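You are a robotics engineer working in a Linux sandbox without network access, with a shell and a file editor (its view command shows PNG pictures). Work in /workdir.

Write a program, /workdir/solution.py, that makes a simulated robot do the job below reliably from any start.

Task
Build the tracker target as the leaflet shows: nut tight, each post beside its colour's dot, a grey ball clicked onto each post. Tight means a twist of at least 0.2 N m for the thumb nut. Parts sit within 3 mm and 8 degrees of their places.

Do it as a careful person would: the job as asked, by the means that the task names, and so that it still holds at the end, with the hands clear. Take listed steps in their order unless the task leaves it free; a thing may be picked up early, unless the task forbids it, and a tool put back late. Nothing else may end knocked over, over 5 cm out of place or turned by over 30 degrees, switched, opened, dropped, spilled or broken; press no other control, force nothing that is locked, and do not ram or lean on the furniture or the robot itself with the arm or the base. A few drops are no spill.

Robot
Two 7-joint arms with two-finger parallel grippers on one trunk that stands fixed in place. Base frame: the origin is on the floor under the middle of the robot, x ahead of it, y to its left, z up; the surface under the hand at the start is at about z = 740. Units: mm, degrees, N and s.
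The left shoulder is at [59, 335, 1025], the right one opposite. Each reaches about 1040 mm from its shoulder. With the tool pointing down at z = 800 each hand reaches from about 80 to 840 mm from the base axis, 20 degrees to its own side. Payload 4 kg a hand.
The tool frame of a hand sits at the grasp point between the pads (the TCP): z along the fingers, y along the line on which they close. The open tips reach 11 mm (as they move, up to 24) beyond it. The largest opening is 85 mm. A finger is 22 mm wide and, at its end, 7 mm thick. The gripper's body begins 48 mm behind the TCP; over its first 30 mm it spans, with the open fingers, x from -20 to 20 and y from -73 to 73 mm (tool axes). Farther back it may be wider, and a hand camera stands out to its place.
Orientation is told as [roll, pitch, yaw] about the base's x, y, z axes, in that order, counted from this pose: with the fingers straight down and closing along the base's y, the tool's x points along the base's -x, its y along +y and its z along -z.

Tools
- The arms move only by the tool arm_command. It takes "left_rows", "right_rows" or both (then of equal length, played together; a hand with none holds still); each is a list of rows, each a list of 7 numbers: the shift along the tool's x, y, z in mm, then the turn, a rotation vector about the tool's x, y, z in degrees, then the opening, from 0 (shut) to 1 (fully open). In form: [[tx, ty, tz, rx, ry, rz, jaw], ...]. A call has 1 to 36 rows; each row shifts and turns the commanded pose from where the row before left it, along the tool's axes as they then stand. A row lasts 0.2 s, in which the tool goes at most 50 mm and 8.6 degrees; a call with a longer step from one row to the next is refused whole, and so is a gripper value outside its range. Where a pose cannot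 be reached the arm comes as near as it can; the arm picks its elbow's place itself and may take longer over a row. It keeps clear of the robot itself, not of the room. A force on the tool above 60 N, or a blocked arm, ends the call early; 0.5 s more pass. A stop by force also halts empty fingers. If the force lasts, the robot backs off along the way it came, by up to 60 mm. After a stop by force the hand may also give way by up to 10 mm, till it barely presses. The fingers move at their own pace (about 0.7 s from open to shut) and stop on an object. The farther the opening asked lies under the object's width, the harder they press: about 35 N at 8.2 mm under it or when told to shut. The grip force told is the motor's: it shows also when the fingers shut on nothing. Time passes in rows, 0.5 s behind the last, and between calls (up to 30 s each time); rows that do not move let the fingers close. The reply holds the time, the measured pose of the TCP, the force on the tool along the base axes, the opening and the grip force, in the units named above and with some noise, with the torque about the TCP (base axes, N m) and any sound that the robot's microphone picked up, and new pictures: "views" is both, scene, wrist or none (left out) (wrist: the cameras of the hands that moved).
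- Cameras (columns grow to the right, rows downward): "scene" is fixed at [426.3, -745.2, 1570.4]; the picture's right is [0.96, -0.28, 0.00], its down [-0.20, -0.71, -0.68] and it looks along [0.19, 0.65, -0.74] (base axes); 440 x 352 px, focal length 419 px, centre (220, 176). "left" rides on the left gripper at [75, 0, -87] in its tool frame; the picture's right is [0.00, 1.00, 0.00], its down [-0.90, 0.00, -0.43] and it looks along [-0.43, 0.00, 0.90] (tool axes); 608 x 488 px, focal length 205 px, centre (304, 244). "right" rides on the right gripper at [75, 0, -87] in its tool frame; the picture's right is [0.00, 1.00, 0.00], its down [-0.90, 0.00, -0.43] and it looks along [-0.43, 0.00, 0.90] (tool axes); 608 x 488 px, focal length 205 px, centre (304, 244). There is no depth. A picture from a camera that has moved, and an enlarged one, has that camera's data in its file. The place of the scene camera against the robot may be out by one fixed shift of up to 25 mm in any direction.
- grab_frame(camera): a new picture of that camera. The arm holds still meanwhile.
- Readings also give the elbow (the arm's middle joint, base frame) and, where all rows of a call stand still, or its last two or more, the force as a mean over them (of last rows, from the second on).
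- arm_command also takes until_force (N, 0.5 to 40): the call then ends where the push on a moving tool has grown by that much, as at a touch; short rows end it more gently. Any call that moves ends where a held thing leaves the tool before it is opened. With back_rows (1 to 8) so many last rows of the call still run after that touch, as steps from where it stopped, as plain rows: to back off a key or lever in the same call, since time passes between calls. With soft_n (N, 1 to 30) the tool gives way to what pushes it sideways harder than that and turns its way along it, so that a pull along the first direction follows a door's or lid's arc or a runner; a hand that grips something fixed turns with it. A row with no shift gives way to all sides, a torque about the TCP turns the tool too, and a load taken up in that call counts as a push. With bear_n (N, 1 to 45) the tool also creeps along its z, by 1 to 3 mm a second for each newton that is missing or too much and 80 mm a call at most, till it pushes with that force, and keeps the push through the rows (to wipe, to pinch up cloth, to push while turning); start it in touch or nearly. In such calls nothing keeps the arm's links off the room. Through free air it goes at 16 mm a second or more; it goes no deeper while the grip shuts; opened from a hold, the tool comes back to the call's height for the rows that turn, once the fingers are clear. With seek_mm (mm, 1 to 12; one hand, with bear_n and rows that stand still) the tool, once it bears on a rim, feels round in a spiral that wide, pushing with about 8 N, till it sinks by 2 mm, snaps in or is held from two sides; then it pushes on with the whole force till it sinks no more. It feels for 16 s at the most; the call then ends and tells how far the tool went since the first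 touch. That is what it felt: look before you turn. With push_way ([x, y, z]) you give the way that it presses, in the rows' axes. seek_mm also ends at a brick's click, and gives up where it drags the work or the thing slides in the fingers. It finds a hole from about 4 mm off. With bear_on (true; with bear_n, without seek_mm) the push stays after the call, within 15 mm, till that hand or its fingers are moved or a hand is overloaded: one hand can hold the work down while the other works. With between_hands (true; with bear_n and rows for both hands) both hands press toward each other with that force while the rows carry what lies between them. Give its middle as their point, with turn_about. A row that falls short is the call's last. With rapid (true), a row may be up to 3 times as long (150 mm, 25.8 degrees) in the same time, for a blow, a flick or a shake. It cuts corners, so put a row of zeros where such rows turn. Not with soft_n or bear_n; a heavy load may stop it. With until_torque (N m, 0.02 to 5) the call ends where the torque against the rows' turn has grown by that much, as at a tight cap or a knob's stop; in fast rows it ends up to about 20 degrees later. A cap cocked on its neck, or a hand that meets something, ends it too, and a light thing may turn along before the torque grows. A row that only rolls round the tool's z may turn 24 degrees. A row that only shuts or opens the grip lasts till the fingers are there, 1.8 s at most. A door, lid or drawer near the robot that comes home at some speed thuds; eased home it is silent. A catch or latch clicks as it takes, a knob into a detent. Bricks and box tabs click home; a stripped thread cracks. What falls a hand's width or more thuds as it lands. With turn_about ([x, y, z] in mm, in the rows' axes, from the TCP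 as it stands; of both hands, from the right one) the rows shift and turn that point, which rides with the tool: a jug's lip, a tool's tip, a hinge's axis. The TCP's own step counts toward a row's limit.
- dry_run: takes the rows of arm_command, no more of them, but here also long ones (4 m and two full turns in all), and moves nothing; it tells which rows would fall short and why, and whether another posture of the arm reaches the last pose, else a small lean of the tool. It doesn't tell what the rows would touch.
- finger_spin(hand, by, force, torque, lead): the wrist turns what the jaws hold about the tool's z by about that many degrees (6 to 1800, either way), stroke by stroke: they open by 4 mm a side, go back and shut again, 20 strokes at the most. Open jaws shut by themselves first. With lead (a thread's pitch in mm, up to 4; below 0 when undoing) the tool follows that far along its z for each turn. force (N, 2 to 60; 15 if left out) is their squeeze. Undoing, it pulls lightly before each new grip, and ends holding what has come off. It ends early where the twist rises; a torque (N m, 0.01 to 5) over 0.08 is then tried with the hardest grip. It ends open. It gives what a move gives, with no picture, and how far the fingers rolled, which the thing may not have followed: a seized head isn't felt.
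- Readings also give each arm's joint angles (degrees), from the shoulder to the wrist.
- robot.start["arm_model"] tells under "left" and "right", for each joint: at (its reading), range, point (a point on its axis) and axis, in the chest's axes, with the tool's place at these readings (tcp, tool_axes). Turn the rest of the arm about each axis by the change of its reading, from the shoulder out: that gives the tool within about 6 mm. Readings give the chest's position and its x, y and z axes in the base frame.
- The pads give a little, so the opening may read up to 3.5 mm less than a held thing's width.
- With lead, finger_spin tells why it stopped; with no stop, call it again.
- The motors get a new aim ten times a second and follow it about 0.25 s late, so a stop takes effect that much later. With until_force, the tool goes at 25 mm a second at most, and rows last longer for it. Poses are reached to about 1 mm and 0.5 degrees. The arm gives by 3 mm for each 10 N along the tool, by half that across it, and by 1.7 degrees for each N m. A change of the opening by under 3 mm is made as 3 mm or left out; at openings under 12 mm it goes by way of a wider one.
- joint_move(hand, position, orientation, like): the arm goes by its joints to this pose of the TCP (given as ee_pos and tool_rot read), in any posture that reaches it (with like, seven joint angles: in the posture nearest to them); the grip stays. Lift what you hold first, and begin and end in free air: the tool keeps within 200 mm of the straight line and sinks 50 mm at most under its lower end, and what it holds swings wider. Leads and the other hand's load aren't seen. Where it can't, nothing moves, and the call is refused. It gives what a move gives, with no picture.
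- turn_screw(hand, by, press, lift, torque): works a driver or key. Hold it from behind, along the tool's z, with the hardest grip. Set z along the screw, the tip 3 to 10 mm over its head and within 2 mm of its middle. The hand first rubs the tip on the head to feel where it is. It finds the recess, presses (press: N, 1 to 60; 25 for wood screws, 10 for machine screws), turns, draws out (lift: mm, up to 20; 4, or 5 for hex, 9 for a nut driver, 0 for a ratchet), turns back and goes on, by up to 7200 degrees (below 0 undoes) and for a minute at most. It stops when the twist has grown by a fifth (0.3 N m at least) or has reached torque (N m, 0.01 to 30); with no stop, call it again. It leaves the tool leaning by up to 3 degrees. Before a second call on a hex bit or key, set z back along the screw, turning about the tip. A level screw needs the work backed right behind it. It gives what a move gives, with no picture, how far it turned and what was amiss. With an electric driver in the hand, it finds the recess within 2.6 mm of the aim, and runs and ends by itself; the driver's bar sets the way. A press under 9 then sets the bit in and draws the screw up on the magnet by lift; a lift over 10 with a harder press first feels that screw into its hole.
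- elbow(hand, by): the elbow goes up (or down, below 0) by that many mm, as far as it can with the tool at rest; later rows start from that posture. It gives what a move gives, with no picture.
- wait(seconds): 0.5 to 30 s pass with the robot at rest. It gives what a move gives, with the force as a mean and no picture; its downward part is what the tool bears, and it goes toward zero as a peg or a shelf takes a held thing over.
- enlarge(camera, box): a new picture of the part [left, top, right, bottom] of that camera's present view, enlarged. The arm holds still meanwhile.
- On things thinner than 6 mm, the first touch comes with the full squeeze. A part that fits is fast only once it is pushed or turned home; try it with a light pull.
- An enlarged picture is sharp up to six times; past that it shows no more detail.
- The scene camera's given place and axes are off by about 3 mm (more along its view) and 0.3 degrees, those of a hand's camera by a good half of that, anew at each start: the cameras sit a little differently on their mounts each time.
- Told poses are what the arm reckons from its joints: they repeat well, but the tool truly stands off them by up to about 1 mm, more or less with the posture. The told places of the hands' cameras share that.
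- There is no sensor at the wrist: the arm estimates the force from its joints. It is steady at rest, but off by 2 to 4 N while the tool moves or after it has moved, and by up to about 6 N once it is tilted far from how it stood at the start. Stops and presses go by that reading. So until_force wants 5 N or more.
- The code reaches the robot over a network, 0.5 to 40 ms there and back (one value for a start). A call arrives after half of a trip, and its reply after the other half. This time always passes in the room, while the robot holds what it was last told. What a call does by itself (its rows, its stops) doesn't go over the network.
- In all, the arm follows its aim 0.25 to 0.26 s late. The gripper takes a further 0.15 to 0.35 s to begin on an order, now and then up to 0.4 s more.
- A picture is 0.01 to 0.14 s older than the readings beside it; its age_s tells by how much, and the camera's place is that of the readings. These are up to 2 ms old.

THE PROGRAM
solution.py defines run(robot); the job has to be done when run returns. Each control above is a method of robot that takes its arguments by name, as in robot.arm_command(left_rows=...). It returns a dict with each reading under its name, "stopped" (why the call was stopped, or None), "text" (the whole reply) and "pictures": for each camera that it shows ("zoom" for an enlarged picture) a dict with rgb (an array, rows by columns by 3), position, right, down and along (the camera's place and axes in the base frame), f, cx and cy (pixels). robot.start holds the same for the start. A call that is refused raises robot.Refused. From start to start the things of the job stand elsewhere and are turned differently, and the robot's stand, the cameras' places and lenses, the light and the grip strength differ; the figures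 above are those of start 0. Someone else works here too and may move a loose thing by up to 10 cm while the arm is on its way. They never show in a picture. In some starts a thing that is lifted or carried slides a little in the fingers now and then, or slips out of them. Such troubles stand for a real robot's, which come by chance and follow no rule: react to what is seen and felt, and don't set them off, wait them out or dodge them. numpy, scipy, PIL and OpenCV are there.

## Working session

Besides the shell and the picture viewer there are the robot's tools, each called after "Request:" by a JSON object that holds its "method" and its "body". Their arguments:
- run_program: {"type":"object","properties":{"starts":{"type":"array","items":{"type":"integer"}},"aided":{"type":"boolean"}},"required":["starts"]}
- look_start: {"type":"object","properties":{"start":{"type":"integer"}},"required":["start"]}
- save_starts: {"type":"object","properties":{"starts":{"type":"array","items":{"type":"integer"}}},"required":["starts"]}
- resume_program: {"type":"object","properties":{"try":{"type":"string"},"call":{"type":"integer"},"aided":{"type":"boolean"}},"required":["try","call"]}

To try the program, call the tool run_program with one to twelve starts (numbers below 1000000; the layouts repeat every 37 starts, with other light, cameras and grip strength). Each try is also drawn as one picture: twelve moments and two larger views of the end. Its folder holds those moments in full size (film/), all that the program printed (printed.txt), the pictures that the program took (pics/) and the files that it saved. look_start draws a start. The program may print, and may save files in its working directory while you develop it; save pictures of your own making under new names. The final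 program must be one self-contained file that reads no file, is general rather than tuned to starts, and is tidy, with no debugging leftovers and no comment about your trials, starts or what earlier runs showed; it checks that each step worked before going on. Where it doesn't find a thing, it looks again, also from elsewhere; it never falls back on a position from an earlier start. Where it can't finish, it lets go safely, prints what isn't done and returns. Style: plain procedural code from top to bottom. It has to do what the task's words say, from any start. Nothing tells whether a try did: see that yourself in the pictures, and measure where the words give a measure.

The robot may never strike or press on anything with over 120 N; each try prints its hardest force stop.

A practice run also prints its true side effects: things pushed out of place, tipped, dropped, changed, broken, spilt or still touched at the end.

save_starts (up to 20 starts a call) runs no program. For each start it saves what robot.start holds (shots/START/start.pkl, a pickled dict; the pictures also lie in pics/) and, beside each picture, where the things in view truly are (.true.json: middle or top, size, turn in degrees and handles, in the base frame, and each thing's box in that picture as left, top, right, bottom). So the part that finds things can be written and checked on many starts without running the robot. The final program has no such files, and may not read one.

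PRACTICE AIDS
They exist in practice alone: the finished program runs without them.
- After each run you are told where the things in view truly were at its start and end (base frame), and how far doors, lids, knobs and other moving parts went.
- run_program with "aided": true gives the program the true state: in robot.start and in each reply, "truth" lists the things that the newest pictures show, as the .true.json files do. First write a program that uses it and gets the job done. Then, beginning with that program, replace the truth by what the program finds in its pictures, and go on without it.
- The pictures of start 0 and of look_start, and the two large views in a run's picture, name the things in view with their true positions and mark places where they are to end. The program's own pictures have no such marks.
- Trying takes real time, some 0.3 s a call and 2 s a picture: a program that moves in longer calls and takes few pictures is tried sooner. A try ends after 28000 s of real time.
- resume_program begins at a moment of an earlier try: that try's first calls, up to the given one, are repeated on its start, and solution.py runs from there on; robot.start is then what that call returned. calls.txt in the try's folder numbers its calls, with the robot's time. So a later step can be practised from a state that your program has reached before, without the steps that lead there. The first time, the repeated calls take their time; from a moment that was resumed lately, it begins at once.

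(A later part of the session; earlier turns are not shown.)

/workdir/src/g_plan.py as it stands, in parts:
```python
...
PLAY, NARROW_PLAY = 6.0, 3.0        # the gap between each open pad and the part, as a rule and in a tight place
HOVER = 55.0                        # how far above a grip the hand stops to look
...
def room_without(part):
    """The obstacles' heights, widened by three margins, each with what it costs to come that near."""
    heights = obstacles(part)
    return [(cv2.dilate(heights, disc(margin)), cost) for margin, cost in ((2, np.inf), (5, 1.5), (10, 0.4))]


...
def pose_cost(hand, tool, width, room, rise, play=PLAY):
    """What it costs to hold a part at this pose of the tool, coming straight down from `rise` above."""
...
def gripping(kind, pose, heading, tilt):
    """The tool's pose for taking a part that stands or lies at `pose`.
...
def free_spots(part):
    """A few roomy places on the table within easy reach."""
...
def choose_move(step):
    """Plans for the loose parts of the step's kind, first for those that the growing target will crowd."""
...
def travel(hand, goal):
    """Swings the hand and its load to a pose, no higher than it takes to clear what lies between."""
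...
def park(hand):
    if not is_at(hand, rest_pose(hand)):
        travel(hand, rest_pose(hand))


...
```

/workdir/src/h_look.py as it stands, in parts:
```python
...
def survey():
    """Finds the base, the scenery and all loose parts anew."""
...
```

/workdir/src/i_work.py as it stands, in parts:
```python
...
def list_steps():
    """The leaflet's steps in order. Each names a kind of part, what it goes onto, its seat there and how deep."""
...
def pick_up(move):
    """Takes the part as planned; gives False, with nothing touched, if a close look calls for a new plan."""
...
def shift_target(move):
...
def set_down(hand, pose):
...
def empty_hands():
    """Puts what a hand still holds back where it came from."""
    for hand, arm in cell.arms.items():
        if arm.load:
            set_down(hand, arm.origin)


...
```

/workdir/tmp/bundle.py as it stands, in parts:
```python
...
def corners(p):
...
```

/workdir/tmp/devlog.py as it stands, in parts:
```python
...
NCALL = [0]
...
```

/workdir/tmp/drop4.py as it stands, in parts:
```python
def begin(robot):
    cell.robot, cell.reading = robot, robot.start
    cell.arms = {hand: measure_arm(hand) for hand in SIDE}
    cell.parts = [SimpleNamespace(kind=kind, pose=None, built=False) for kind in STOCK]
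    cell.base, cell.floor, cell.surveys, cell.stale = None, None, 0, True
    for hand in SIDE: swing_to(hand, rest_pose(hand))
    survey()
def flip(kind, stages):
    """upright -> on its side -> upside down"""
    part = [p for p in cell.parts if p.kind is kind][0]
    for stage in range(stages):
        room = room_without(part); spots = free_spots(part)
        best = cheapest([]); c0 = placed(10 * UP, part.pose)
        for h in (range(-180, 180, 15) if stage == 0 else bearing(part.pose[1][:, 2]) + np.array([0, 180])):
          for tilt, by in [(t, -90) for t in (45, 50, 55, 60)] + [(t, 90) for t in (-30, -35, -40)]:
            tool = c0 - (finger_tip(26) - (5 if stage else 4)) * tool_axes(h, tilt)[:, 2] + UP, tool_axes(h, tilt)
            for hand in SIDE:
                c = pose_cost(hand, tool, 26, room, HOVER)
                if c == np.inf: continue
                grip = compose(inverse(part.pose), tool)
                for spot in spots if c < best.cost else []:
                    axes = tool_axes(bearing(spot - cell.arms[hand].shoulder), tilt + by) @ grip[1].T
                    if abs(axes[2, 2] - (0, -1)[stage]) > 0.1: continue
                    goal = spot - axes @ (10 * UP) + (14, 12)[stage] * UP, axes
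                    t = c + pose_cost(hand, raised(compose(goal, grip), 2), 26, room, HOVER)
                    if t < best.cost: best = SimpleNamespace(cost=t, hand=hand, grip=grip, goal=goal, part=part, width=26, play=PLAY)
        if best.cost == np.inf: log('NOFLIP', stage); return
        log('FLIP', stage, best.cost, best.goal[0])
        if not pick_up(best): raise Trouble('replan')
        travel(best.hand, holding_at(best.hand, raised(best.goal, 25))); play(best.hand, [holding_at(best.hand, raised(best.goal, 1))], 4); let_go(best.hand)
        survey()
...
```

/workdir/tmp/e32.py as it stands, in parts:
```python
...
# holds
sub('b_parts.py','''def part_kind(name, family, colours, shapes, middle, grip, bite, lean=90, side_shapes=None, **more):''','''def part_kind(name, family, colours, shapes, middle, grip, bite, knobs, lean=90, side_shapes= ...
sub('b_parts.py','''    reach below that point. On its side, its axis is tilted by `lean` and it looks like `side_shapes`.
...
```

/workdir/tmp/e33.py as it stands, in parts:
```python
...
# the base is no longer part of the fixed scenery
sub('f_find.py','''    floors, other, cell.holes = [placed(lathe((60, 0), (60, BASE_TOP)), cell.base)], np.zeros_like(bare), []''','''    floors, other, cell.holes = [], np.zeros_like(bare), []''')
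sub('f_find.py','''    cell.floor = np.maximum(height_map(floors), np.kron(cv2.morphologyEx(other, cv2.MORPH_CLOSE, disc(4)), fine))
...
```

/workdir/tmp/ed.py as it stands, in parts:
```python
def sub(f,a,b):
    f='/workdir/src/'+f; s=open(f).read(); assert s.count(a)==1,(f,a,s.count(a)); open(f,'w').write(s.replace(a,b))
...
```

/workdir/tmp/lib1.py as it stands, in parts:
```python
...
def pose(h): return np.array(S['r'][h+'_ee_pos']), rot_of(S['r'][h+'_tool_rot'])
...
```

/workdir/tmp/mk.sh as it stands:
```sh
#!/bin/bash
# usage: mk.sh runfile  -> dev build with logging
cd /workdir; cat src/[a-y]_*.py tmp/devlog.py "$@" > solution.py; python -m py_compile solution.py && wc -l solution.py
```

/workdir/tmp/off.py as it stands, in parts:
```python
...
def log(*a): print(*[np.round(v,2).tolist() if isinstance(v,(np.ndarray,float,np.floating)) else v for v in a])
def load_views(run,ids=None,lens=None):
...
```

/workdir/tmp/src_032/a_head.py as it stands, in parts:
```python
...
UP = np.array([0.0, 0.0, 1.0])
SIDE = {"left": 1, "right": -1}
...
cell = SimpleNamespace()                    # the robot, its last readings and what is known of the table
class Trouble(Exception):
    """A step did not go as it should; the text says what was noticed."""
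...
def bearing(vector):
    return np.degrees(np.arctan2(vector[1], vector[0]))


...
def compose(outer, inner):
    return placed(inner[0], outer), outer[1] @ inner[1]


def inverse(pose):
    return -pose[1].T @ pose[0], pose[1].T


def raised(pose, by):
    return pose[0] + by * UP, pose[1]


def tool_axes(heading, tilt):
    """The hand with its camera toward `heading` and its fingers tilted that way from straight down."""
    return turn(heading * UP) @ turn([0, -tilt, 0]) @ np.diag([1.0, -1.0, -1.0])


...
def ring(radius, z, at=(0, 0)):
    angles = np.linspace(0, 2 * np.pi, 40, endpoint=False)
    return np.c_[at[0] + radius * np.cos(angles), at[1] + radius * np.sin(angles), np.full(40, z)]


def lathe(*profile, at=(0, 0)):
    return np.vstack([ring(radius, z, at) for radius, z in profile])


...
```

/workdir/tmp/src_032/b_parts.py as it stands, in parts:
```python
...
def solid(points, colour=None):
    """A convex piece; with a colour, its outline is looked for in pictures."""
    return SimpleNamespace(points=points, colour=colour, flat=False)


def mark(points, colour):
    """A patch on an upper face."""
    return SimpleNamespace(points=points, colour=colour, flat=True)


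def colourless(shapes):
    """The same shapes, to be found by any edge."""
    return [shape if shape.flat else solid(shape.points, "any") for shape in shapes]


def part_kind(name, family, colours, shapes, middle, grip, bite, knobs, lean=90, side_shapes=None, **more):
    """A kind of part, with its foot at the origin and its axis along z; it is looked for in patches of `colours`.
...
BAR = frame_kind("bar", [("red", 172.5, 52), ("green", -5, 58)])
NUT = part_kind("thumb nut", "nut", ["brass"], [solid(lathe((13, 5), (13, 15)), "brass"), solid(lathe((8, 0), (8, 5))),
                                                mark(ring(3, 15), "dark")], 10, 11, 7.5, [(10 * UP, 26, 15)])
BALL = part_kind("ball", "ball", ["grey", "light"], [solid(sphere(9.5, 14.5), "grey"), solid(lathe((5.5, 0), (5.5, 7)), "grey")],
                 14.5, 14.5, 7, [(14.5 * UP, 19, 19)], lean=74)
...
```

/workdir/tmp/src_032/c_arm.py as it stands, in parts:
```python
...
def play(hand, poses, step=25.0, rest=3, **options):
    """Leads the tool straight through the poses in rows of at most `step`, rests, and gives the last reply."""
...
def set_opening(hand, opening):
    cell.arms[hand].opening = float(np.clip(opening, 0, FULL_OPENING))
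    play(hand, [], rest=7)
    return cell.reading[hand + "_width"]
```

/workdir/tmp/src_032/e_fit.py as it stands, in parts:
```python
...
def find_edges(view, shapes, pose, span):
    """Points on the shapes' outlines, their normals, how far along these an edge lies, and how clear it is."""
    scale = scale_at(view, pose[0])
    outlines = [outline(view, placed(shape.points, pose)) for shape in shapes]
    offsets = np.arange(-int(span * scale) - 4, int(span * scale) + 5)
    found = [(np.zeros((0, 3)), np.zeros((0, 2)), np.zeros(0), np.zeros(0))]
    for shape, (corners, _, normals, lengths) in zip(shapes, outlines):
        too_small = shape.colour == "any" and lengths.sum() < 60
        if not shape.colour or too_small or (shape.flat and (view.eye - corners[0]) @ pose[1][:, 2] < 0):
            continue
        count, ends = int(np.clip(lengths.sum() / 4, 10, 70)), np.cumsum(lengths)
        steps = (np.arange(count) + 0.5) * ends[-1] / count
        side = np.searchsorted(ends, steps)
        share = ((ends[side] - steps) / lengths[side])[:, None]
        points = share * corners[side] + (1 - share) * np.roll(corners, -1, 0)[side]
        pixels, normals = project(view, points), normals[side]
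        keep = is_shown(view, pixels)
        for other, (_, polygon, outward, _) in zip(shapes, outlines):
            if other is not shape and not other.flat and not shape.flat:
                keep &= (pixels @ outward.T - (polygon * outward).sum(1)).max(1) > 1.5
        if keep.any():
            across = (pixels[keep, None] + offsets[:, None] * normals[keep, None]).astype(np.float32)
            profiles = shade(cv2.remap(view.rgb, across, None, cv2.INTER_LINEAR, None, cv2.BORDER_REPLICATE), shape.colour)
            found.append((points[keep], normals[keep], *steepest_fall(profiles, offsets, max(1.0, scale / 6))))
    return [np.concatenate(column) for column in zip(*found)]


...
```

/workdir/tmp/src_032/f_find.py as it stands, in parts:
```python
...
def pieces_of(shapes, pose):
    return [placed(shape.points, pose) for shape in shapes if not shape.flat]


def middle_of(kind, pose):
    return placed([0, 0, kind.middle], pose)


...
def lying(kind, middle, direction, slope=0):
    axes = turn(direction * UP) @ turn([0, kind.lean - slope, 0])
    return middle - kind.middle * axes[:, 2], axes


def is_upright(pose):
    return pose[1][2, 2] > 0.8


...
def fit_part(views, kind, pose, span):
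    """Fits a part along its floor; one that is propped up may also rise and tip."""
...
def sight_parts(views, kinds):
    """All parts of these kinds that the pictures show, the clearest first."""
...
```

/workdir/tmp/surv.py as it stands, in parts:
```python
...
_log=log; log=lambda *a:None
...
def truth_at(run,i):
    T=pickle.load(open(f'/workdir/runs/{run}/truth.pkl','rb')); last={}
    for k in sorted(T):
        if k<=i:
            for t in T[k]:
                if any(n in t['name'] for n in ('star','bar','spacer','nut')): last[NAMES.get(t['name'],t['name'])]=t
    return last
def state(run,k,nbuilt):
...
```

View /workdir/tmp/a.png

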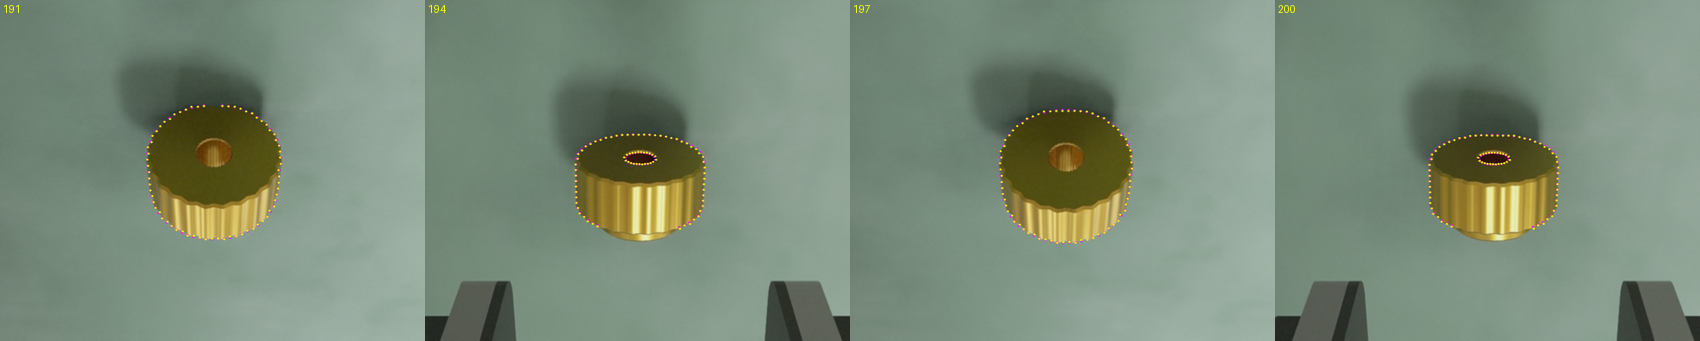

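```bash
cd /workdir; cat > tmp/e1.py <<'E'
import sys; sys.path.insert(0,'tmp')
from ed import *
sub('b_parts.py','colour=colour, flat=False)','colour=colour, facing=0)')
sub('b_parts.py','''def mark(points, colour):
    """A patch on an upper face."""
    return SimpleNamespace(points=points, colour=colour, flat=True)''','''def mark(points, colour, facing=1):
    """A patch on a face that looks up the part's axis, or with a `facing` of -1 down it."""
    return SimpleNamespace(points=points, colour=colour, facing=facing)''')
sub('b_parts.py','shape if shape.flat else','shape if shape.facing else')
sub('b_parts.py','''NUT = part_kind("thumb nut", "nut", ["brass"], [solid(lathe((13, 5), (13, 15)), "brass"), solid(lathe((8, 0), (8, 5))),
                                                mark(ring(3, 15), "dark")], 10, 11, 7.5, [(10 * UP, 26, 15)])
''','''NUT_HEAD, NUT_NECK = solid(lathe((13, 5), (13, 15)), "brass"), lathe((8, 0), (8, 5))
NUT = part_kind("thumb nut", "nut", ["brass"], [NUT_HEAD, solid(NUT_NECK), mark(ring(3, 15), "dark")], 10, 11, 7.5,
                [(10 * UP, 26, 15)],
                side_shapes=[NUT_HEAD, solid(NUT_NECK, "brass"), mark(ring(3, 15), "any"), mark(ring(3, 0), "any", -1)])
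''')
sub('e_fit.py','(shape.flat and (view.eye - corners[0]) @ pose[1][:, 2] < 0)','shape.facing * (view.eye - corners[0]) @ pose[1][:, 2] < 0')
sub('e_fit.py','not other.flat and not shape.flat','not other.facing and not shape.facing')
sub('f_find.py','if not shape.flat]','if not shape.facing]')
E
python tmp/e1.py; grep -n "\.flat\b" src/*.py tmp/off.py; cat > tmp/t1.py <<'E'
exec(open('/workdir/tmp/surv.py').read())
import re
for run in ['037_start27','037_start32','037_start35','035_start27','035_start32','035_start35']:
    L=open(f'/workdir/runs/{run}/log.txt').read()
    ids=[int(x) for x in re.findall(r'^close (\d+) thumb.*False',L,re.M)][:4]
    V,steps=state(run,1,0); S=sight_parts(V,[NUT]); s=S[0]; t=truth_at(run,V[-1].id)['thumb nut']
    def both(V,s):
        m=middle_of(NUT,s.pose); d=bearing(s.pose[1][:,2]); a=fit_part(V,NUT,lying(NUT,m,d),3); b=fit_part(V,NUT,lying(NUT,m,d+180),3); return f'{d:.0f}:{a.share:.2f}/{b.share:.2f}'
    out=[both(V,s)]
    for v in load_views(run,ids): out.append(both([v],sight_parts([v],[NUT])[0]))
    _log(run,out,t['centre'],middle_of(NUT,s.pose).round())
E
python tmp/t1.py
```

```text
037_start27 ['5:0.96/0.71', '5:0.81/0.73', '5:0.94/0.45', '5:0.81/0.73', '5:0.93/0.41'] [478.0, -300.0, 752.0] [480.0, -301.0, 753.0]
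037_start32 ['5:0.91/0.71', '6:0.82/0.70', '6:0.93/0.35', '6:0.83/0.71', '6:0.93/0.36'] [479.0, -301.0, 752.0] [480.0, -301.0, 753.0]
037_start35 ['-137:0.94/0.78', '-137:0.90/0.44'] [571.0, 153.0, 752.0] [570.0, 150.0, 753.0]
035_start27 ['50:0.90/0.70', '48:0.94/0.46', '48:0.94/0.47', '39:0.93/0.41', '39:0.94/0.39'] [388.0, 30.0, 752.0] [389.0, 31.0, 753.0]
035_start32 ['4:0.92/0.73', '5:0.93/0.42', '38:0.92/0.38', '39:0.93/0.44', '39:0.93/0.42'] [478.0, -302.0, 752.0] [479.0, -302.0, 753.0]
035_start35 ['1:0.94/0.71', '1:0.93/0.40', '39:0.93/0.39', '39:0.92/0.46', '39:0.93/0.47'] [479.0, -313.0, 752.0] [481.0, -314.0, 753.0]
```

```bash
cd /workdir; python - <<'E'
s=open('/workdir/tmp/drop4.py').read()
s=s[:s.index('def flip')]+'''def toss(part, rng):
    kind = part.kind; room = room_without(part)
    c, hand, h, t = min((pose_cost(hand, gripping(kind, part.pose, h, t), kind.width, room, HOVER) + abs(t - 55) / 8, hand, h, t) for hand in SIDE for t in range(20, 65, 5) for h in range(-180, 180, 15))
    for _ in range(2):
        if pick_up(SimpleNamespace(hand=hand, part=part, grip=compose(inverse(part.pose), gripping(kind, part.pose, h, t)), width=kind.width, play=PLAY)): break
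    else: raise Trouble('replan')
    arm = cell.arms[hand]; spots = [s for s in free_spots(part) if SIDE[hand] * s[1] > -100]; spot = spots[rng.integers(len(spots))]
    axes = tool_axes(bearing(spot - arm.shoulder) + rng.uniform(-25, 25), rng.uniform(-55, -40))
    travel(hand, (spot + rng.uniform(70, 120) * UP - axes @ middle_of(kind, arm.hold), axes))
    arm.load = None; set_opening(hand, 60); play(hand, [raised(arm.aim, 40)]); cell.stale = True
def run(robot):
    begin(robot)
    steps = list_steps(); rng = np.random.default_rng(int(cell.base[0][0] + cell.base[0][1] + robot.start['left_ee_pos'][0]))
    for i in (4, 4, 0, 4, 4):
        step = steps[i]; part = next(p for p in cell.parts if p.kind is step.kind); hist = []
        if not (part.pose and is_upright(part.pose)): continue
        try: toss(part, rng)
        except Trouble as t: log('FAILED', t); hist.append('tossfail')
        for _ in range(10):
            try:
                empty_hands()
                if cell.stale: survey(); hist.append('?' if part.pose is None else f'[{part.pose[1][2,2]:.0f}]')
                if part.pose and is_upright(part.pose): hist.append('OK'); break
                move = choose_move(step); hist.append(move.aim[:4]); log('PLAN', step.name, move.aim, move.hand, move.cost)
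                if move.aim == 'shift': shift_target(move); cell.stale = True
                elif pick_up(move): set_down(move.hand, move.goal); cell.stale = move.aim == 'rescue' or is_upright(move.goal)
                else: hist.append('replan')
            except Trouble as t: log('TROUBLE', t); hist.append('T:' + str(t)[-28:]); cell.stale = True
        print(step.kind.name, NCALL[0], ' '.join(hist))
    for hand in SIDE: park(hand)
'''
open('/workdir/tmp/drop5.py','w').write(s)
E
tmp/mk.sh tmp/drop5.py
```

```text
1648 solution.py
```

Request:
{"method": "run_program", "body": {"starts": [26,30,33], "aided": true}}

```text
start 26: the program ran to its end; ended at 1194 s after 468 calls; force stops 0; side effects: none; picture: runs/038_start26/film.png
truly, at the start (base frame, mm): short spacer middle [600.0, 72.0, 750.0], turned 75.0 degrees; four-armed star middle [853.0, 238.0, 748.0], turned 118.0 degrees; long spacer middle [624.0, 15.0, 755.0], turned 30.0 degrees; two-armed bar middle [829.0, -82.0, 748.0], turned -61.0 degrees; long post middle [687.0, 255.0, 784.0], turned -90.0 degrees; medium post middle [633.0, 205.0, 774.0], turned -90.0 degrees; short post middle [606.0, 119.0, 760.0], turned -168.0 degrees; medium post middle [687.0, 205.0, 774.0], turned -90.0 degrees; long post middle [687.0, 155.0, 784.0], turned -90.0 degrees; short post middle [591.0, 218.0, 760.0], turned 104.0 degrees; thumb nut middle [753.0, -206.0, 747.0], turned 16.0 degrees; marker ball middle [438.0, -207.0, 752.0], turned -37.0 degrees; marker ball middle [593.0, -341.0, 752.0], turned -129.0 degrees; marker ball middle [469.0, -344.0, 752.0], turned -60.0 degrees; marker ball middle [526.0, -202.0, 752.0], turned -47.0 degrees; marker ball middle [652.0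, -362.0, 760.0], turned -37.0 degrees
truly, at the end (base frame, mm): short spacer middle [434.0, -284.0, 750.0], turned 60.0 degrees; four-armed star middle [853.0, 238.0, 748.0], turned 118.0 degrees; long spacer middle [624.0, 15.0, 755.0], turned 30.0 degrees; two-armed bar middle [829.0, -82.0, 748.0], turned -61.0 degrees; long post middle [687.0, 255.0, 784.0], turned -90.0 degrees; medium post middle [633.0, 205.0, 774.0], turned -90.0 degrees; short post middle [606.0, 119.0, 760.0], turned -168.0 degrees; medium post middle [687.0, 205.0, 774.0], turned -90.0 degrees; long post middle [687.0, 155.0, 784.0], turned -90.0 degrees; short post middle [591.0, 218.0, 760.0], turned 104.0 degrees; thumb nut middle [587.0, 94.0, 747.0], turned -111.0 degrees; marker ball middle [438.0, -207.0, 752.0], turned -37.0 degrees; marker ball middle [593.0, -341.0, 752.0], turned -129.0 degrees; marker ball middle [469.0, -344.0, 752.0], turned -60.0 degrees; marker ball middle [526.0, -202.0, 752.0], turned -47.0 degrees; marker ball middle [652.0, -362.0, 760.0], turned -37.0 degrees
thumb nut 158 [0] stop [1] OK
thumb nut 221 tossfail T:o longer between the fingers [1] OK
short spacer 283 [1] OK
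thumb nut 411 [0] stop [1] OK
thumb nut 466 tossfail T:o longer between the fingers [1] OK

start 30: the program ran to its end; ended at 732 s after 305 calls; force stops 0; side effects: none; picture: runs/038_start30/film.png
truly, at the start (base frame, mm): short spacer middle [449.0, 32.0, 750.0], turned 157.0 degrees; four-armed star middle [706.0, 335.0, 748.0], turned -83.0 degrees; long spacer middle [531.0, -169.0, 755.0], turned 139.0 degrees; two-armed bar middle [770.0, -287.0, 748.0], turned 78.0 degrees; long post middle [587.0, 305.0, 784.0], turned -90.0 degrees; medium post middle [533.0, 255.0, 774.0], turned -90.0 degrees; short post middle [590.0, 98.0, 760.0], turned -62.0 degrees; medium post middle [587.0, 255.0, 774.0], turned -90.0 degrees; long post middle [587.0, 205.0, 784.0], turned -90.0 degrees; short post middle [387.0, 295.0, 760.0], turned 123.0 degrees; thumb nut middle [457.0, -57.0, 747.0], turned 41.0 degrees; marker ball middle [609.0, -173.0, 752.0], turned 45.0 degrees; marker ball middle [542.0, -343.0, 760.0], turned -100.0 degrees; marker ball middle [407.0, -367.0, 752.0], turned 64.0 degrees; marker ball middle [582.0, -302.0, 760.0], turned -82.0 degrees; marker ball middle [587.0, -345.0, 760.0], turned -90.0 degrees
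truly, at the end (base frame, mm): short spacer middle [444.0, -28.0, 750.0], turned -48.0 degrees; four-armed star middle [706.0, 335.0, 748.0], turned -83.0 degrees; long spacer middle [531.0, -169.0, 755.0], turned 139.0 degrees; two-armed bar middle [770.0, -287.0, 748.0], turned 78.0 degrees; long post middle [587.0, 305.0, 784.0], turned -90.0 degrees; medium post middle [533.0, 255.0, 774.0], turned -90.0 degrees; short post middle [590.0, 98.0, 760.0], turned -62.0 degrees; medium post middle [587.0, 255.0, 774.0], turned -90.0 degrees; long post middle [587.0, 205.0, 784.0], turned -90.0 degrees; short post middle [387.0, 295.0, 760.0], turned 123.0 degrees; thumb nut middle [471.0, -120.0, 747.0], turned 22.0 degrees; marker ball middle [609.0, -173.0, 752.0], turned 45.0 degrees; marker ball middle [542.0, -343.0, 760.0], turned -100.0 degrees; marker ball middle [407.0, -367.0, 752.0], turned 64.0 degrees; marker ball middle [582.0, -302.0, 760.0], turned -82.0 degrees; marker ball middle [587.0, -345.0, 760.0], turned -90.0 degrees
thumb nut 67 tossfail OK
thumb nut 88 tossfail OK
short spacer 146 tossfail T:o short spacer is to be seen [1] OK
thumb nut 170 tossfail OK
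thumb nut 303 [0] stop stop [1] OK

start 33: the program ran to its end; ended at 752 s after 294 calls; force stops 0; side effects: none; picture: runs/038_start33/film.png
truly, at the start (base frame, mm): short spacer middle [820.0, 98.0, 750.0], turned -128.0 degrees; four-armed star middle [837.0, 414.0, 748.0], turned 77.0 degrees; long spacer middle [574.0, 18.0, 755.0], turned 79.0 degrees; two-armed bar middle [543.0, -80.0, 748.0], turned 33.0 degrees; long post middle [687.0, 405.0, 784.0], turned -90.0 degrees; medium post middle [633.0, 355.0, 774.0], turned -90.0 degrees; short post middle [476.0, 165.0, 760.0], turned -68.0 degrees; medium post middle [687.0, 355.0, 774.0], turned -90.0 degrees; long post middle [687.0, 305.0, 784.0], turned -90.0 degrees; short post middle [450.0, 327.0, 760.0], turned -9.0 degrees; thumb nut middle [736.0, -101.0, 747.0], turned 80.0 degrees; marker ball middle [617.0, -174.0, 760.0], turned 54.0 degrees; marker ball middle [559.0, -212.0, 752.0], turned -136.0 degrees; marker ball middle [559.0, -259.0, 752.0], turned -110.0 degrees; marker ball middle [668.0, -204.0, 760.0], turned 76.0 degrees; marker ball middle [687.0, -245.0, 760.0], turned -90.0 degrees
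truly, at the end (base frame, mm): short spacer middle [501.0, -171.0, 750.0], turned -68.0 degrees; four-armed star middle [837.0, 414.0, 748.0], turned 77.0 degrees; long spacer middle [574.0, 18.0, 755.0], turned 79.0 degrees; two-armed bar middle [543.0, -80.0, 748.0], turned 33.0 degrees; long post middle [687.0, 405.0, 784.0], turned -90.0 degrees; medium post middle [633.0, 355.0, 774.0], turned -90.0 degrees; short post middle [476.0, 165.0, 760.0], turned -68.0 degrees; medium post middle [687.0, 355.0, 774.0], turned -90.0 degrees; long post middle [687.0, 305.0, 784.0], turned -90.0 degrees; short post middle [450.0, 327.0, 760.0], turned -9.0 degrees; thumb nut middle [439.0, 274.0, 747.0], turned 71.0 degrees; marker ball middle [617.0, -174.0, 760.0], turned 54.0 degrees; marker ball middle [559.0, -212.0, 752.0], turned -136.0 degrees; marker ball middle [559.0, -259.0, 752.0], turned -110.0 degrees; marker ball middle [668.0, -204.0, 760.0], turned 76.0 degrees; marker ball middle [687.0, -245.0, 760.0], turned -90.0 degrees
thumb nut 70 tossfail OK
thumb nut 91 tossfail OK
short spacer 212 [0] stop replan stop replan stop [1] OK
thumb nut 240 tossfail OK
thumb nut 292 [1] OK
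```

```bash
cd /workdir; cat tmp/mk.sh; wc -l src/*.py; cat tmp/devlog.py; ls tmp | head -100
```

```text
#!/bin/bash
# usage: mk.sh runfile  -> dev build with logging
cd /workdir; cat src/[a-y]_*.py tmp/devlog.py "$@" > solution.py; python -m py_compile solution.py && wc -l solution.py
  101 src/a_head.py
  110 src/b_parts.py
  114 src/c_arm.py
  105 src/d_cam.py
  105 src/e_fit.py
  253 src/f_find.py
  316 src/g_plan.py
  190 src/h_look.py
  282 src/i_work.py
 1576 total

import pickle, time
LOG = open('log.txt', 'w')
def log(*a): print(*[np.round(v,2).tolist() if isinstance(v,(np.ndarray,float,np.floating)) else v for v in a], file=LOG, flush=True)
VIEWS = []
_order = order
NCALL = [0]
TRUTH = {}
def order(name, **a):
    NCALL[0] += 1
    r = _order(name, **a)
    if r.get('truth'): TRUTH[NCALL[0]] = r['truth']; pickle.dump(TRUTH, open('truth.pkl', 'wb'))
    if name != 'enlarge':
        h = a.get('hand') or ('left' if 'left_rows' in a else 'right')
        c = cell.reading
        hd, tl = heading_and_tilt(tool_pose(h)[1])
        extra = {k: v for k, v in a.items() if 'rows' not in k and k not in ('hand', 'like', 'position', 'orientation')}
        note = [l for l in r['text'].split('\n') if not l.startswith(('time', 'left_', 'right_', 'chest', 'left joints allow', 'right joints allow'))]
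        if r['stopped']: note = ['STOP:' + str(r['stopped'])] + [l for l in note if str(r['stopped']) not in l]
        if 'push_way' in extra: extra['push_way'] = 1
        log(' ', NCALL[0], name[:5], h[0], c['time'], c[h+'_ee_pos'], round(float(wrap(hd)),1), round(float(tl),1), 'F', c[h+'_force'], 'w', c[h+'_width'], c[h+'_grasp_force'], [int(j) for j in c[h+'_joint angles']], extra or '', note or '')
    return r
_make_view = make_view
def make_view(hand, picture):
    v = _make_view(hand, picture)
    v.id = NCALL[0]
    VIEWS.append(dict(id=NCALL[0], hand=hand, pic={k: x for k, x in picture.items() if k != 'rgb'}, reading={k: x for k, x in cell.reading.items() if k not in ('pictures', 'text', 'arm_model')}, lens=cell.arms[hand].lens.copy()))
    pickle.dump(VIEWS, open('views.pkl', 'wb'))
    return v

FITS = []
def DBG(view, shapes, pose):
    FITS.append(dict(id=view.id, shapes=shapes, pose=pose, eye=view.eye, axes=view.axes, hidden=np.packbits(view.hidden)))
    pickle.dump(FITS, open('fits.pkl', 'wb'))
a.png
armmodel.py
b.png
bundle.py
cal.pkl
cfg.py
devlog.py
dims.py
drop1.py
drop2.py
drop3.py
drop4.py
drop5.py
drop_lib.py
e1.py
e28.py
e29.py
e30.py
e31.py
e32.py
e33.py
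e34.py
ed.py
geo.py
grid.py
holds.pkl
lg.sh
lib0.py
lib1.py
m0.png
m12.png
m24.png
mk.sh
mont.py
o1.txt
o2.txt
off.py
plan_a.txt
plan_b.txt
r1.py
r2.py
r3.py
resume_lib.py
slides.py
slip.py
sol_012.py
sol_025.py
sol_032.py
src_012
src_023
src_024
src_025
src_027
src_031
src_032
surv.py
t.py
t1.py
t2.py
t_balls.py
t_d.py
t_d2.py
t_d3.py
t_drop.py
t_endon.py
t_endon2.py
t_endon3.py
t_g.py
t_grip.py
t_hold.py
t_hold2.py
t_hold3.py
t_mc.py
t_mc2.py
t_mem.py
t_plan.py
t_resurvey.py
t_search.py
t_stats.py
t_survey.py
t_survey2.py
t_up.py
tr.py
truth.py
v31.py
v31b.py
x1.py
```

```bash
cd /workdir; cat src/a_head.py src/b_parts.py src/c_arm.py
```

```text
"""Builds the tracker target: spacers, star and bar onto the stem, nut tight, six posts, six balls.

Lengths are in mm, angles in degrees, forces in N. A pose is a pair (place, axes) in the base frame.
"""
from contextlib import suppress
from functools import cache
from itertools import combinations, product
from types import SimpleNamespace

import cv2
import numpy as np
from scipy.ndimage import gaussian_filter1d
from scipy.spatial.transform import Rotation

TABLE = 740.0
UP = np.array([0.0, 0.0, 1.0])
SIDE = {"left": 1, "right": -1}
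FULL_OPENING = 85.0
READ_ZERO = np.diag([-1.0, 1.0, -1.0])      # the tool's axes where its orientation reads [0, 0, 0]

cell = SimpleNamespace()                    # the robot, its last readings and what is known of the table


class Trouble(Exception):
    """A step did not go as it should; the text says what was noticed."""


# ---------------------------------------------------------------- geometry

def turn(vector):
    return Rotation.from_rotvec(vector, degrees=True).as_matrix()


def turn_of(axes):
    return Rotation.from_matrix(axes).as_rotvec(degrees=True)


def bearing(vector):
    return np.degrees(np.arctan2(vector[1], vector[0]))


def along(angle):
    return np.array([np.cos(np.radians(angle)), np.sin(np.radians(angle)), 0.0])


def wrap(angle):
    return (angle + 180) % 360 - 180


def length(vector):
    return float(np.linalg.norm(vector))


def placed(points, pose):
    return np.asarray(points) @ pose[1].T + pose[0]


def compose(outer, inner):
    return placed(inner[0], outer), outer[1] @ inner[1]


def inverse(pose):
    return -pose[1].T @ pose[0], pose[1].T


def raised(pose, by):
    return pose[0] + by * UP, pose[1]


def tool_axes(heading, tilt):
    """The hand with its camera toward `heading` and its fingers tilted that way from straight down."""
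    return turn(heading * UP) @ turn([0, -tilt, 0]) @ np.diag([1.0, -1.0, -1.0])


def heading_and_tilt(axes):
    heading = bearing(axes[:, 1]) + 90
    return heading, np.degrees(np.arctan2(axes[:, 2] @ along(heading), -axes[2, 2]))


def ring(radius, z, at=(0, 0)):
    angles = np.linspace(0, 2 * np.pi, 40, endpoint=False)
    return np.c_[at[0] + radius * np.cos(angles), at[1] + radius * np.sin(angles), np.full(40, z)]


def lathe(*profile, at=(0, 0)):
    return np.vstack([ring(radius, z, at) for radius, z in profile])


def sphere(radius, z):
    return lathe(*[(radius * np.sin(a), z + radius * np.cos(a)) for a in np.linspace(0.08, np.pi - 0.08, 20)])


def block(xs, ys, zs, spacing=1e9):
    """The corners of a box, or with `spacing` a grid of points all over its faces."""
    ticks = [np.linspace(a, b, max(2, int(np.ceil(abs(b - a) / spacing)) + 1)) for a, b in (xs, ys, zs)]
    grid = np.stack(np.meshgrid(*ticks, indexing="ij"), -1)
    outer = np.ones(grid.shape[:3], bool)
    outer[1:-1, 1:-1, 1:-1] = False
    return grid[outer]


# ---------------------------------------------------------------- shapes of things

DOT_HEIGHT, SOCKET_HEIGHT = 7.0, 14.0


def solid(points, colour=None):
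    """A convex piece; with a colour, its outline is looked for in pictures."""
    return SimpleNamespace(points=points, colour=colour, facing=0)


def mark(points, colour, facing=1):
    """A patch on a face that looks up the part's axis, or with a `facing` of -1 down it."""
    return SimpleNamespace(points=points, colour=colour, facing=facing)


def colourless(shapes):
    """The same shapes, to be found by any edge."""
    return [shape if shape.facing else solid(shape.points, "any") for shape in shapes]


def part_kind(name, family, colours, shapes, middle, grip, bite, knobs, lean=90, side_shapes=None, **more):
    """A kind of part, with its foot at the origin and its axis along z; it is looked for in patches of `colours`.

    `middle` and `grip` are the heights of its body's middle and of the point to hold, `bite` is how far the pads
    reach below that point. `knobs` are the cylinders (middle, diameter, length) by which it can be pinched at need.
    On its side, its axis is tilted by `lean` and it looks like `side_shapes`.
    """
    return SimpleNamespace(
        name=name, family=family, colours=colours, shapes=shapes, side_shapes=side_shapes or shapes, middle=middle,
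        grip=grip, bite=bite, knobs=knobs, lean=lean, height=round(max(shape.points[:, 2].max() for shape in shapes)),
        width=round(2 * shapes[0].points[:, 0].max()), **more)


def spacer_kind(name, height):
    shapes = [solid(lathe((11, 0), (11, height))), mark(ring(10.9, height - 0.3), "light"),
              mark(ring(6.4, height - 0.4), "dark")]
    return part_kind(name, "spacer", ["light", "grey"], shapes, height / 2, height - 5, 11, [(height / 2 * UP, 22, height)],
                     side_shapes=[solid(lathe((10, 0.3), (10, height - 0.3)), "grey")])


def post_kind(colour, body):
    top = 10 + body
    shapes = [solid(lathe((5.9, 10), (5.9, top - 2), (4.9, top)), colour), solid(lathe((2, 0), (2.9, 1), (2.9, 10)), "any"),
              solid(lathe((1.5, top), (1.5, top + 5.5), (1, top + 6)), "any")]
    return part_kind(colour + " post", "post", [colour], shapes, 10 + body / 2, top - 8, 13,
                     [(z * UP, 12, body) for z in (15, 10 + body / 2, top - 7)])


def frame_kind(name, sockets):
    """Sockets are (colour of the dot, bearing, radius); the flat of the hub's hole faces -x."""
    shapes, dots, seats = [solid(lathe((14.3, 0), (14.9, 1), (14.9, 15), (14.3, 16)), "dark")], [], []
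    for colour, angle, radius in sockets:
        seats.append((colour, radius * along(angle) + SOCKET_HEIGHT * UP))
        dots.append((colour, (radius - 17) * along(angle) + DOT_HEIGHT * UP))
        shapes += [solid(lathe((8.5, 0), (8.9, 1), (8.9, SOCKET_HEIGHT - 0.5), (8.5, SOCKET_HEIGHT), at=seats[-1][1]), "dark"),
                   solid(block((0, radius), (-5.8, 5.8), (0, DOT_HEIGHT)) @ turn(angle * UP).T, "dark"),
                   mark(ring(5, DOT_HEIGHT, dots[-1][1]), colour)]
    knobs = [(8 * UP, 30, 16)] + [(seat - SOCKET_HEIGHT / 2 * UP, 18, SOCKET_HEIGHT) for _, seat in seats]
    return part_kind(name, "frame", [], shapes, 8, 15, 6.7, knobs, dots=dict(dots), seats=seats)


SHORT_SPACER, LONG_SPACER = spacer_kind("short spacer", 20), spacer_kind("long spacer", 30)
POSTS = {colour: post_kind(colour, body) for colour, body in (("red", 25), ("blue", 45), ("green", 65))}
STAR = frame_kind("star", [("red", 115, 86), ("blue", -130, 66), ("blue", 50, 72), ("green", -65, 82)])
BAR = frame_kind("bar", [("red", 172.5, 52), ("green", -5, 58)])
NUT_HEAD, NUT_NECK = solid(lathe((13, 5), (13, 15)), "brass"), lathe((8, 0), (8, 5))
NUT = part_kind("thumb nut", "nut", ["brass"], [NUT_HEAD, solid(NUT_NECK), mark(ring(3, 15), "dark")], 10, 11, 7.5,
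                [(10 * UP, 26, 15)],
                side_shapes=[NUT_HEAD, solid(NUT_NECK, "brass"), mark(ring(3, 15), "any"), mark(ring(3, 0), "any", -1)])
BALL = part_kind("ball", "ball", ["grey", "light"], [solid(sphere(9.5, 14.5), "grey"), solid(lathe((5.5, 0), (5.5, 7)), "grey")],
                 14.5, 14.5, 7, [(14.5 * UP, 19, 19)], lean=74)
STOCK = [SHORT_SPACER, STAR, LONG_SPACER, BAR, NUT] + 2 * list(POSTS.values()) + 6 * [BALL]

BASE_TOP, STEM_TOP = 16.0, 109.0
ARROW = np.array([[-52.7, 0, BASE_TOP], [-31, 13.6, BASE_TOP], [-31, -13.6, BASE_TOP]])
BASE = [solid(lathe((60, 0), (60, BASE_TOP - 1)), "any"), mark(ARROW, "orange"),
        solid(lathe((6, BASE_TOP), (6, 92.5), (3, 97))), solid(lathe((3, 97), (3, STEM_TOP)))]
PLATE = np.array([100.0, 160.0])            # the size of the post rack and of the ball tray
RACK_TOP, TRAY_TOP = 14.0, 8.0
RACK_HOLES = [(x, y, RACK_TOP - 10) for x in (-27, 27) for y in (-50, 0, 50)]


def finger_tip(opening):
    """How far the tips reach beyond the TCP."""
    return 24.3 - 0.96 * (57.15 - np.sqrt(57.15 ** 2 - (opening / 2 - 5) ** 2))


def gripper_boxes(opening):
    """The hand as boxes in its tool frame: first what rides on the fingers, then its body."""
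    half, tip = opening / 2, finger_tip(opening)
    finger = [((-11, 11), (half, half + 7), (tip - 37, tip)), ((-11, 11), (half, half + 13), (tip - 40, tip - 6)),
              ((-19.5, 19.5), (half + 2, half + 14), (tip - 52, tip - 42)),
              ((-14, 14), (half + 7, half + 30), (tip - 60, tip - 40)), ((-14, 14), (20, max(half + 30, 66)), (-85, -48))]
    body = [((-20, 20), (-45, 45), (-100, -48)), ((-38, 38), (-38, 38), (-160, -98)),
            ((-56, -31), (-20, 20), (-120, -83)), ((36, 98), (-22, 22), (-170, -83)), ((-55, 55), (-55, 55), (-330, -160))]
    return finger + [(xs, (-ys[1], -ys[0]), zs) for xs, ys, zs in finger] + body


def pad_shapes(opening):
    """Both pads with their rounded tips, and the backing that hides their outer edges."""
    half, tip = opening / 2, finger_tip(opening)
    arc = ring(5, 0)[:, :2]
    face = np.vstack([arc + [-6, tip - 5], arc + [6, tip - 5], [[-11, tip - 37.3], [11, tip - 37.3]]])
    shapes = []
    for side in (1, -1):
        shapes.append(solid(np.vstack([np.insert(face, 1, side * y, 1) for y in (half, half + 7)]), "dark"))
        shapes.append(solid(block((-11, 11), (side * (half + 1), side * (half + 30)), (tip - 60, tip - 8))))
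    return shapes


# ---------------------------------------------------------------- arms

GIVE = 1.5          # mm by which the arm may give for each N


def order(name, **arguments):
    try:
        reply = getattr(cell.robot, name)(**arguments)
    except cell.robot.Refused as refusal:
        raise Trouble(f"{name} was refused ({refusal})") from None
    if "left_ee_pos" in reply:
        cell.reading = reply
    return reply


def tool_pose(hand):
    axes = Rotation.from_euler("xyz", cell.reading[hand + "_tool_rot"], degrees=True).as_matrix() @ READ_ZERO
    return np.array(cell.reading[hand + "_ee_pos"], float), axes


def measure_arm(hand):
    model = cell.reading["arm_model"][hand]
    joints = np.array(model["point"])
    return SimpleNamespace(
        shoulder=joints[1] @ np.array(cell.reading["chest axes"]) + cell.reading["chest position"],
        upper=length(joints[3] - joints[1]), fore=length(joints[5] - joints[3]), hand=length(model["tcp"] - joints[5]),
        aim=tool_pose(hand), opening=FULL_OPENING, lens=np.zeros(3), gains=None, load=None, hold=None,
        held_width=0, release=FULL_OPENING, origin=None)


def arm_bearing(hand, pose):
    arm = cell.arms[hand]
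    return bearing(pose[0] - arm.hand * pose[1][:, 2] - arm.shoulder)


def strain(hand, pose):
    """How awkward a pose is for the arm: 0 if easy, infinite if out of reach."""
    arm = cell.arms[hand]
    wrist = pose[0] - arm.hand * pose[1][:, 2]
    span = length(wrist - arm.shoulder)
    spare = arm.upper + arm.fore - span
    heading, tilt = heading_and_tilt(pose[1])
    swing = abs(wrap(heading - arm_bearing(hand, pose)))
    if spare < 5 or span < 285 or wrist[0] < 190 or swing > 135 or SIDE[hand] * pose[0][1] < -260:
        return np.inf
    out = (wrist - arm.shoulder) / span
    down = (out[2] * out - UP) / length(out[2] * out - UP)
    fold = np.arccos((arm.fore ** 2 + span ** 2 - arm.upper ** 2) / (2 * arm.fore * span))
    bend = np.degrees(np.arccos((np.cos(fold) * out + np.sin(fold) * down) @ pose[1][:, 2]))
    if bend > 105:
        return np.inf
    sideways = abs(np.sin(np.radians(tilt))) * min(swing, 90) / 30
    return (max(0, 1 - spare / 40) + max(0, 350 - span) / 60 + max(0, 15 - bend) / 30 + (swing / 130) ** 2
            + sideways ** 2)


def play(hand, poses, step=25.0, rest=3, **options):
    """Leads the tool straight through the poses in rows of at most `step`, rests, and gives the last reply."""
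    arm = cell.arms[hand]
    place, axes = arm.aim
    rows = []
    for next_place, next_axes in poses:
        spin = turn_of(axes.T @ next_axes)
        count = int(max(1, np.ceil(length(next_place - place) / step), np.ceil(length(spin) / 8)))
        for _ in range(count):
            rows.append([*(axes.T @ (next_place - place) / count), *(spin / count)])
            axes = axes @ turn(spin / count)
        place = next_place
    rows = np.insert(np.array(rows + rest * [[0.0] * 6]), 6, arm.opening / FULL_OPENING, 1)
    arm.aim = place, axes
    for batch in np.array_split(rows, int(np.ceil(len(rows) / 36))):
        reply = order("arm_command", **{hand + "_rows": batch.tolist()}, **options)
        if reply["stopped"]:
            arm.aim = tool_pose(hand)
            break
    return reply


def settle(hand, pose):
    """Nudges the tool till it reads plumb over or at the pose; a single move leaves it about 1 mm off."""
    for _ in range(8):
        if length((tool_pose(hand)[0] - pose[0])[:2]) < 0.5:
            break
        cell.arms[hand].aim = tool_pose(hand)
        play(hand, [pose], rest=2)


def feel_down(hand, by, force, step=2.0):
    """Lowers the tool by so much and by what the arm gives, till it feels the force."""
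    return play(hand, [raised(cell.arms[hand].aim, -by - GIVE * force)], step, rest=0, until_force=force)


def is_at(hand, pose):
    place, axes = tool_pose(hand)
    return length(place - pose[0]) < 4 and length(turn_of(axes.T @ pose[1])) < 2


def swing_to(hand, pose):
    """Goes to a pose in free air by the joints, and so untangles the arm."""
    direction = arm_bearing(hand, pose)
    roll = wrap(heading_and_tilt(pose[1])[0] - direction)
    like = [-SIDE[hand] * direction, 35, 0, 85, 0, 55, -SIDE[hand] * roll]
    orientation = Rotation.from_matrix(pose[1] @ READ_ZERO).as_euler("xyz", degrees=True)
    order("joint_move", hand=hand, position=pose[0].tolist(), orientation=orientation.tolist(),
          like=[float(angle) for angle in like])
    cell.arms[hand].aim = pose if is_at(hand, pose) else tool_pose(hand)


def set_opening(hand, opening):
    cell.arms[hand].opening = float(np.clip(opening, 0, FULL_OPENING))
    play(hand, [], rest=7)
    return cell.reading[hand + "_width"]
```

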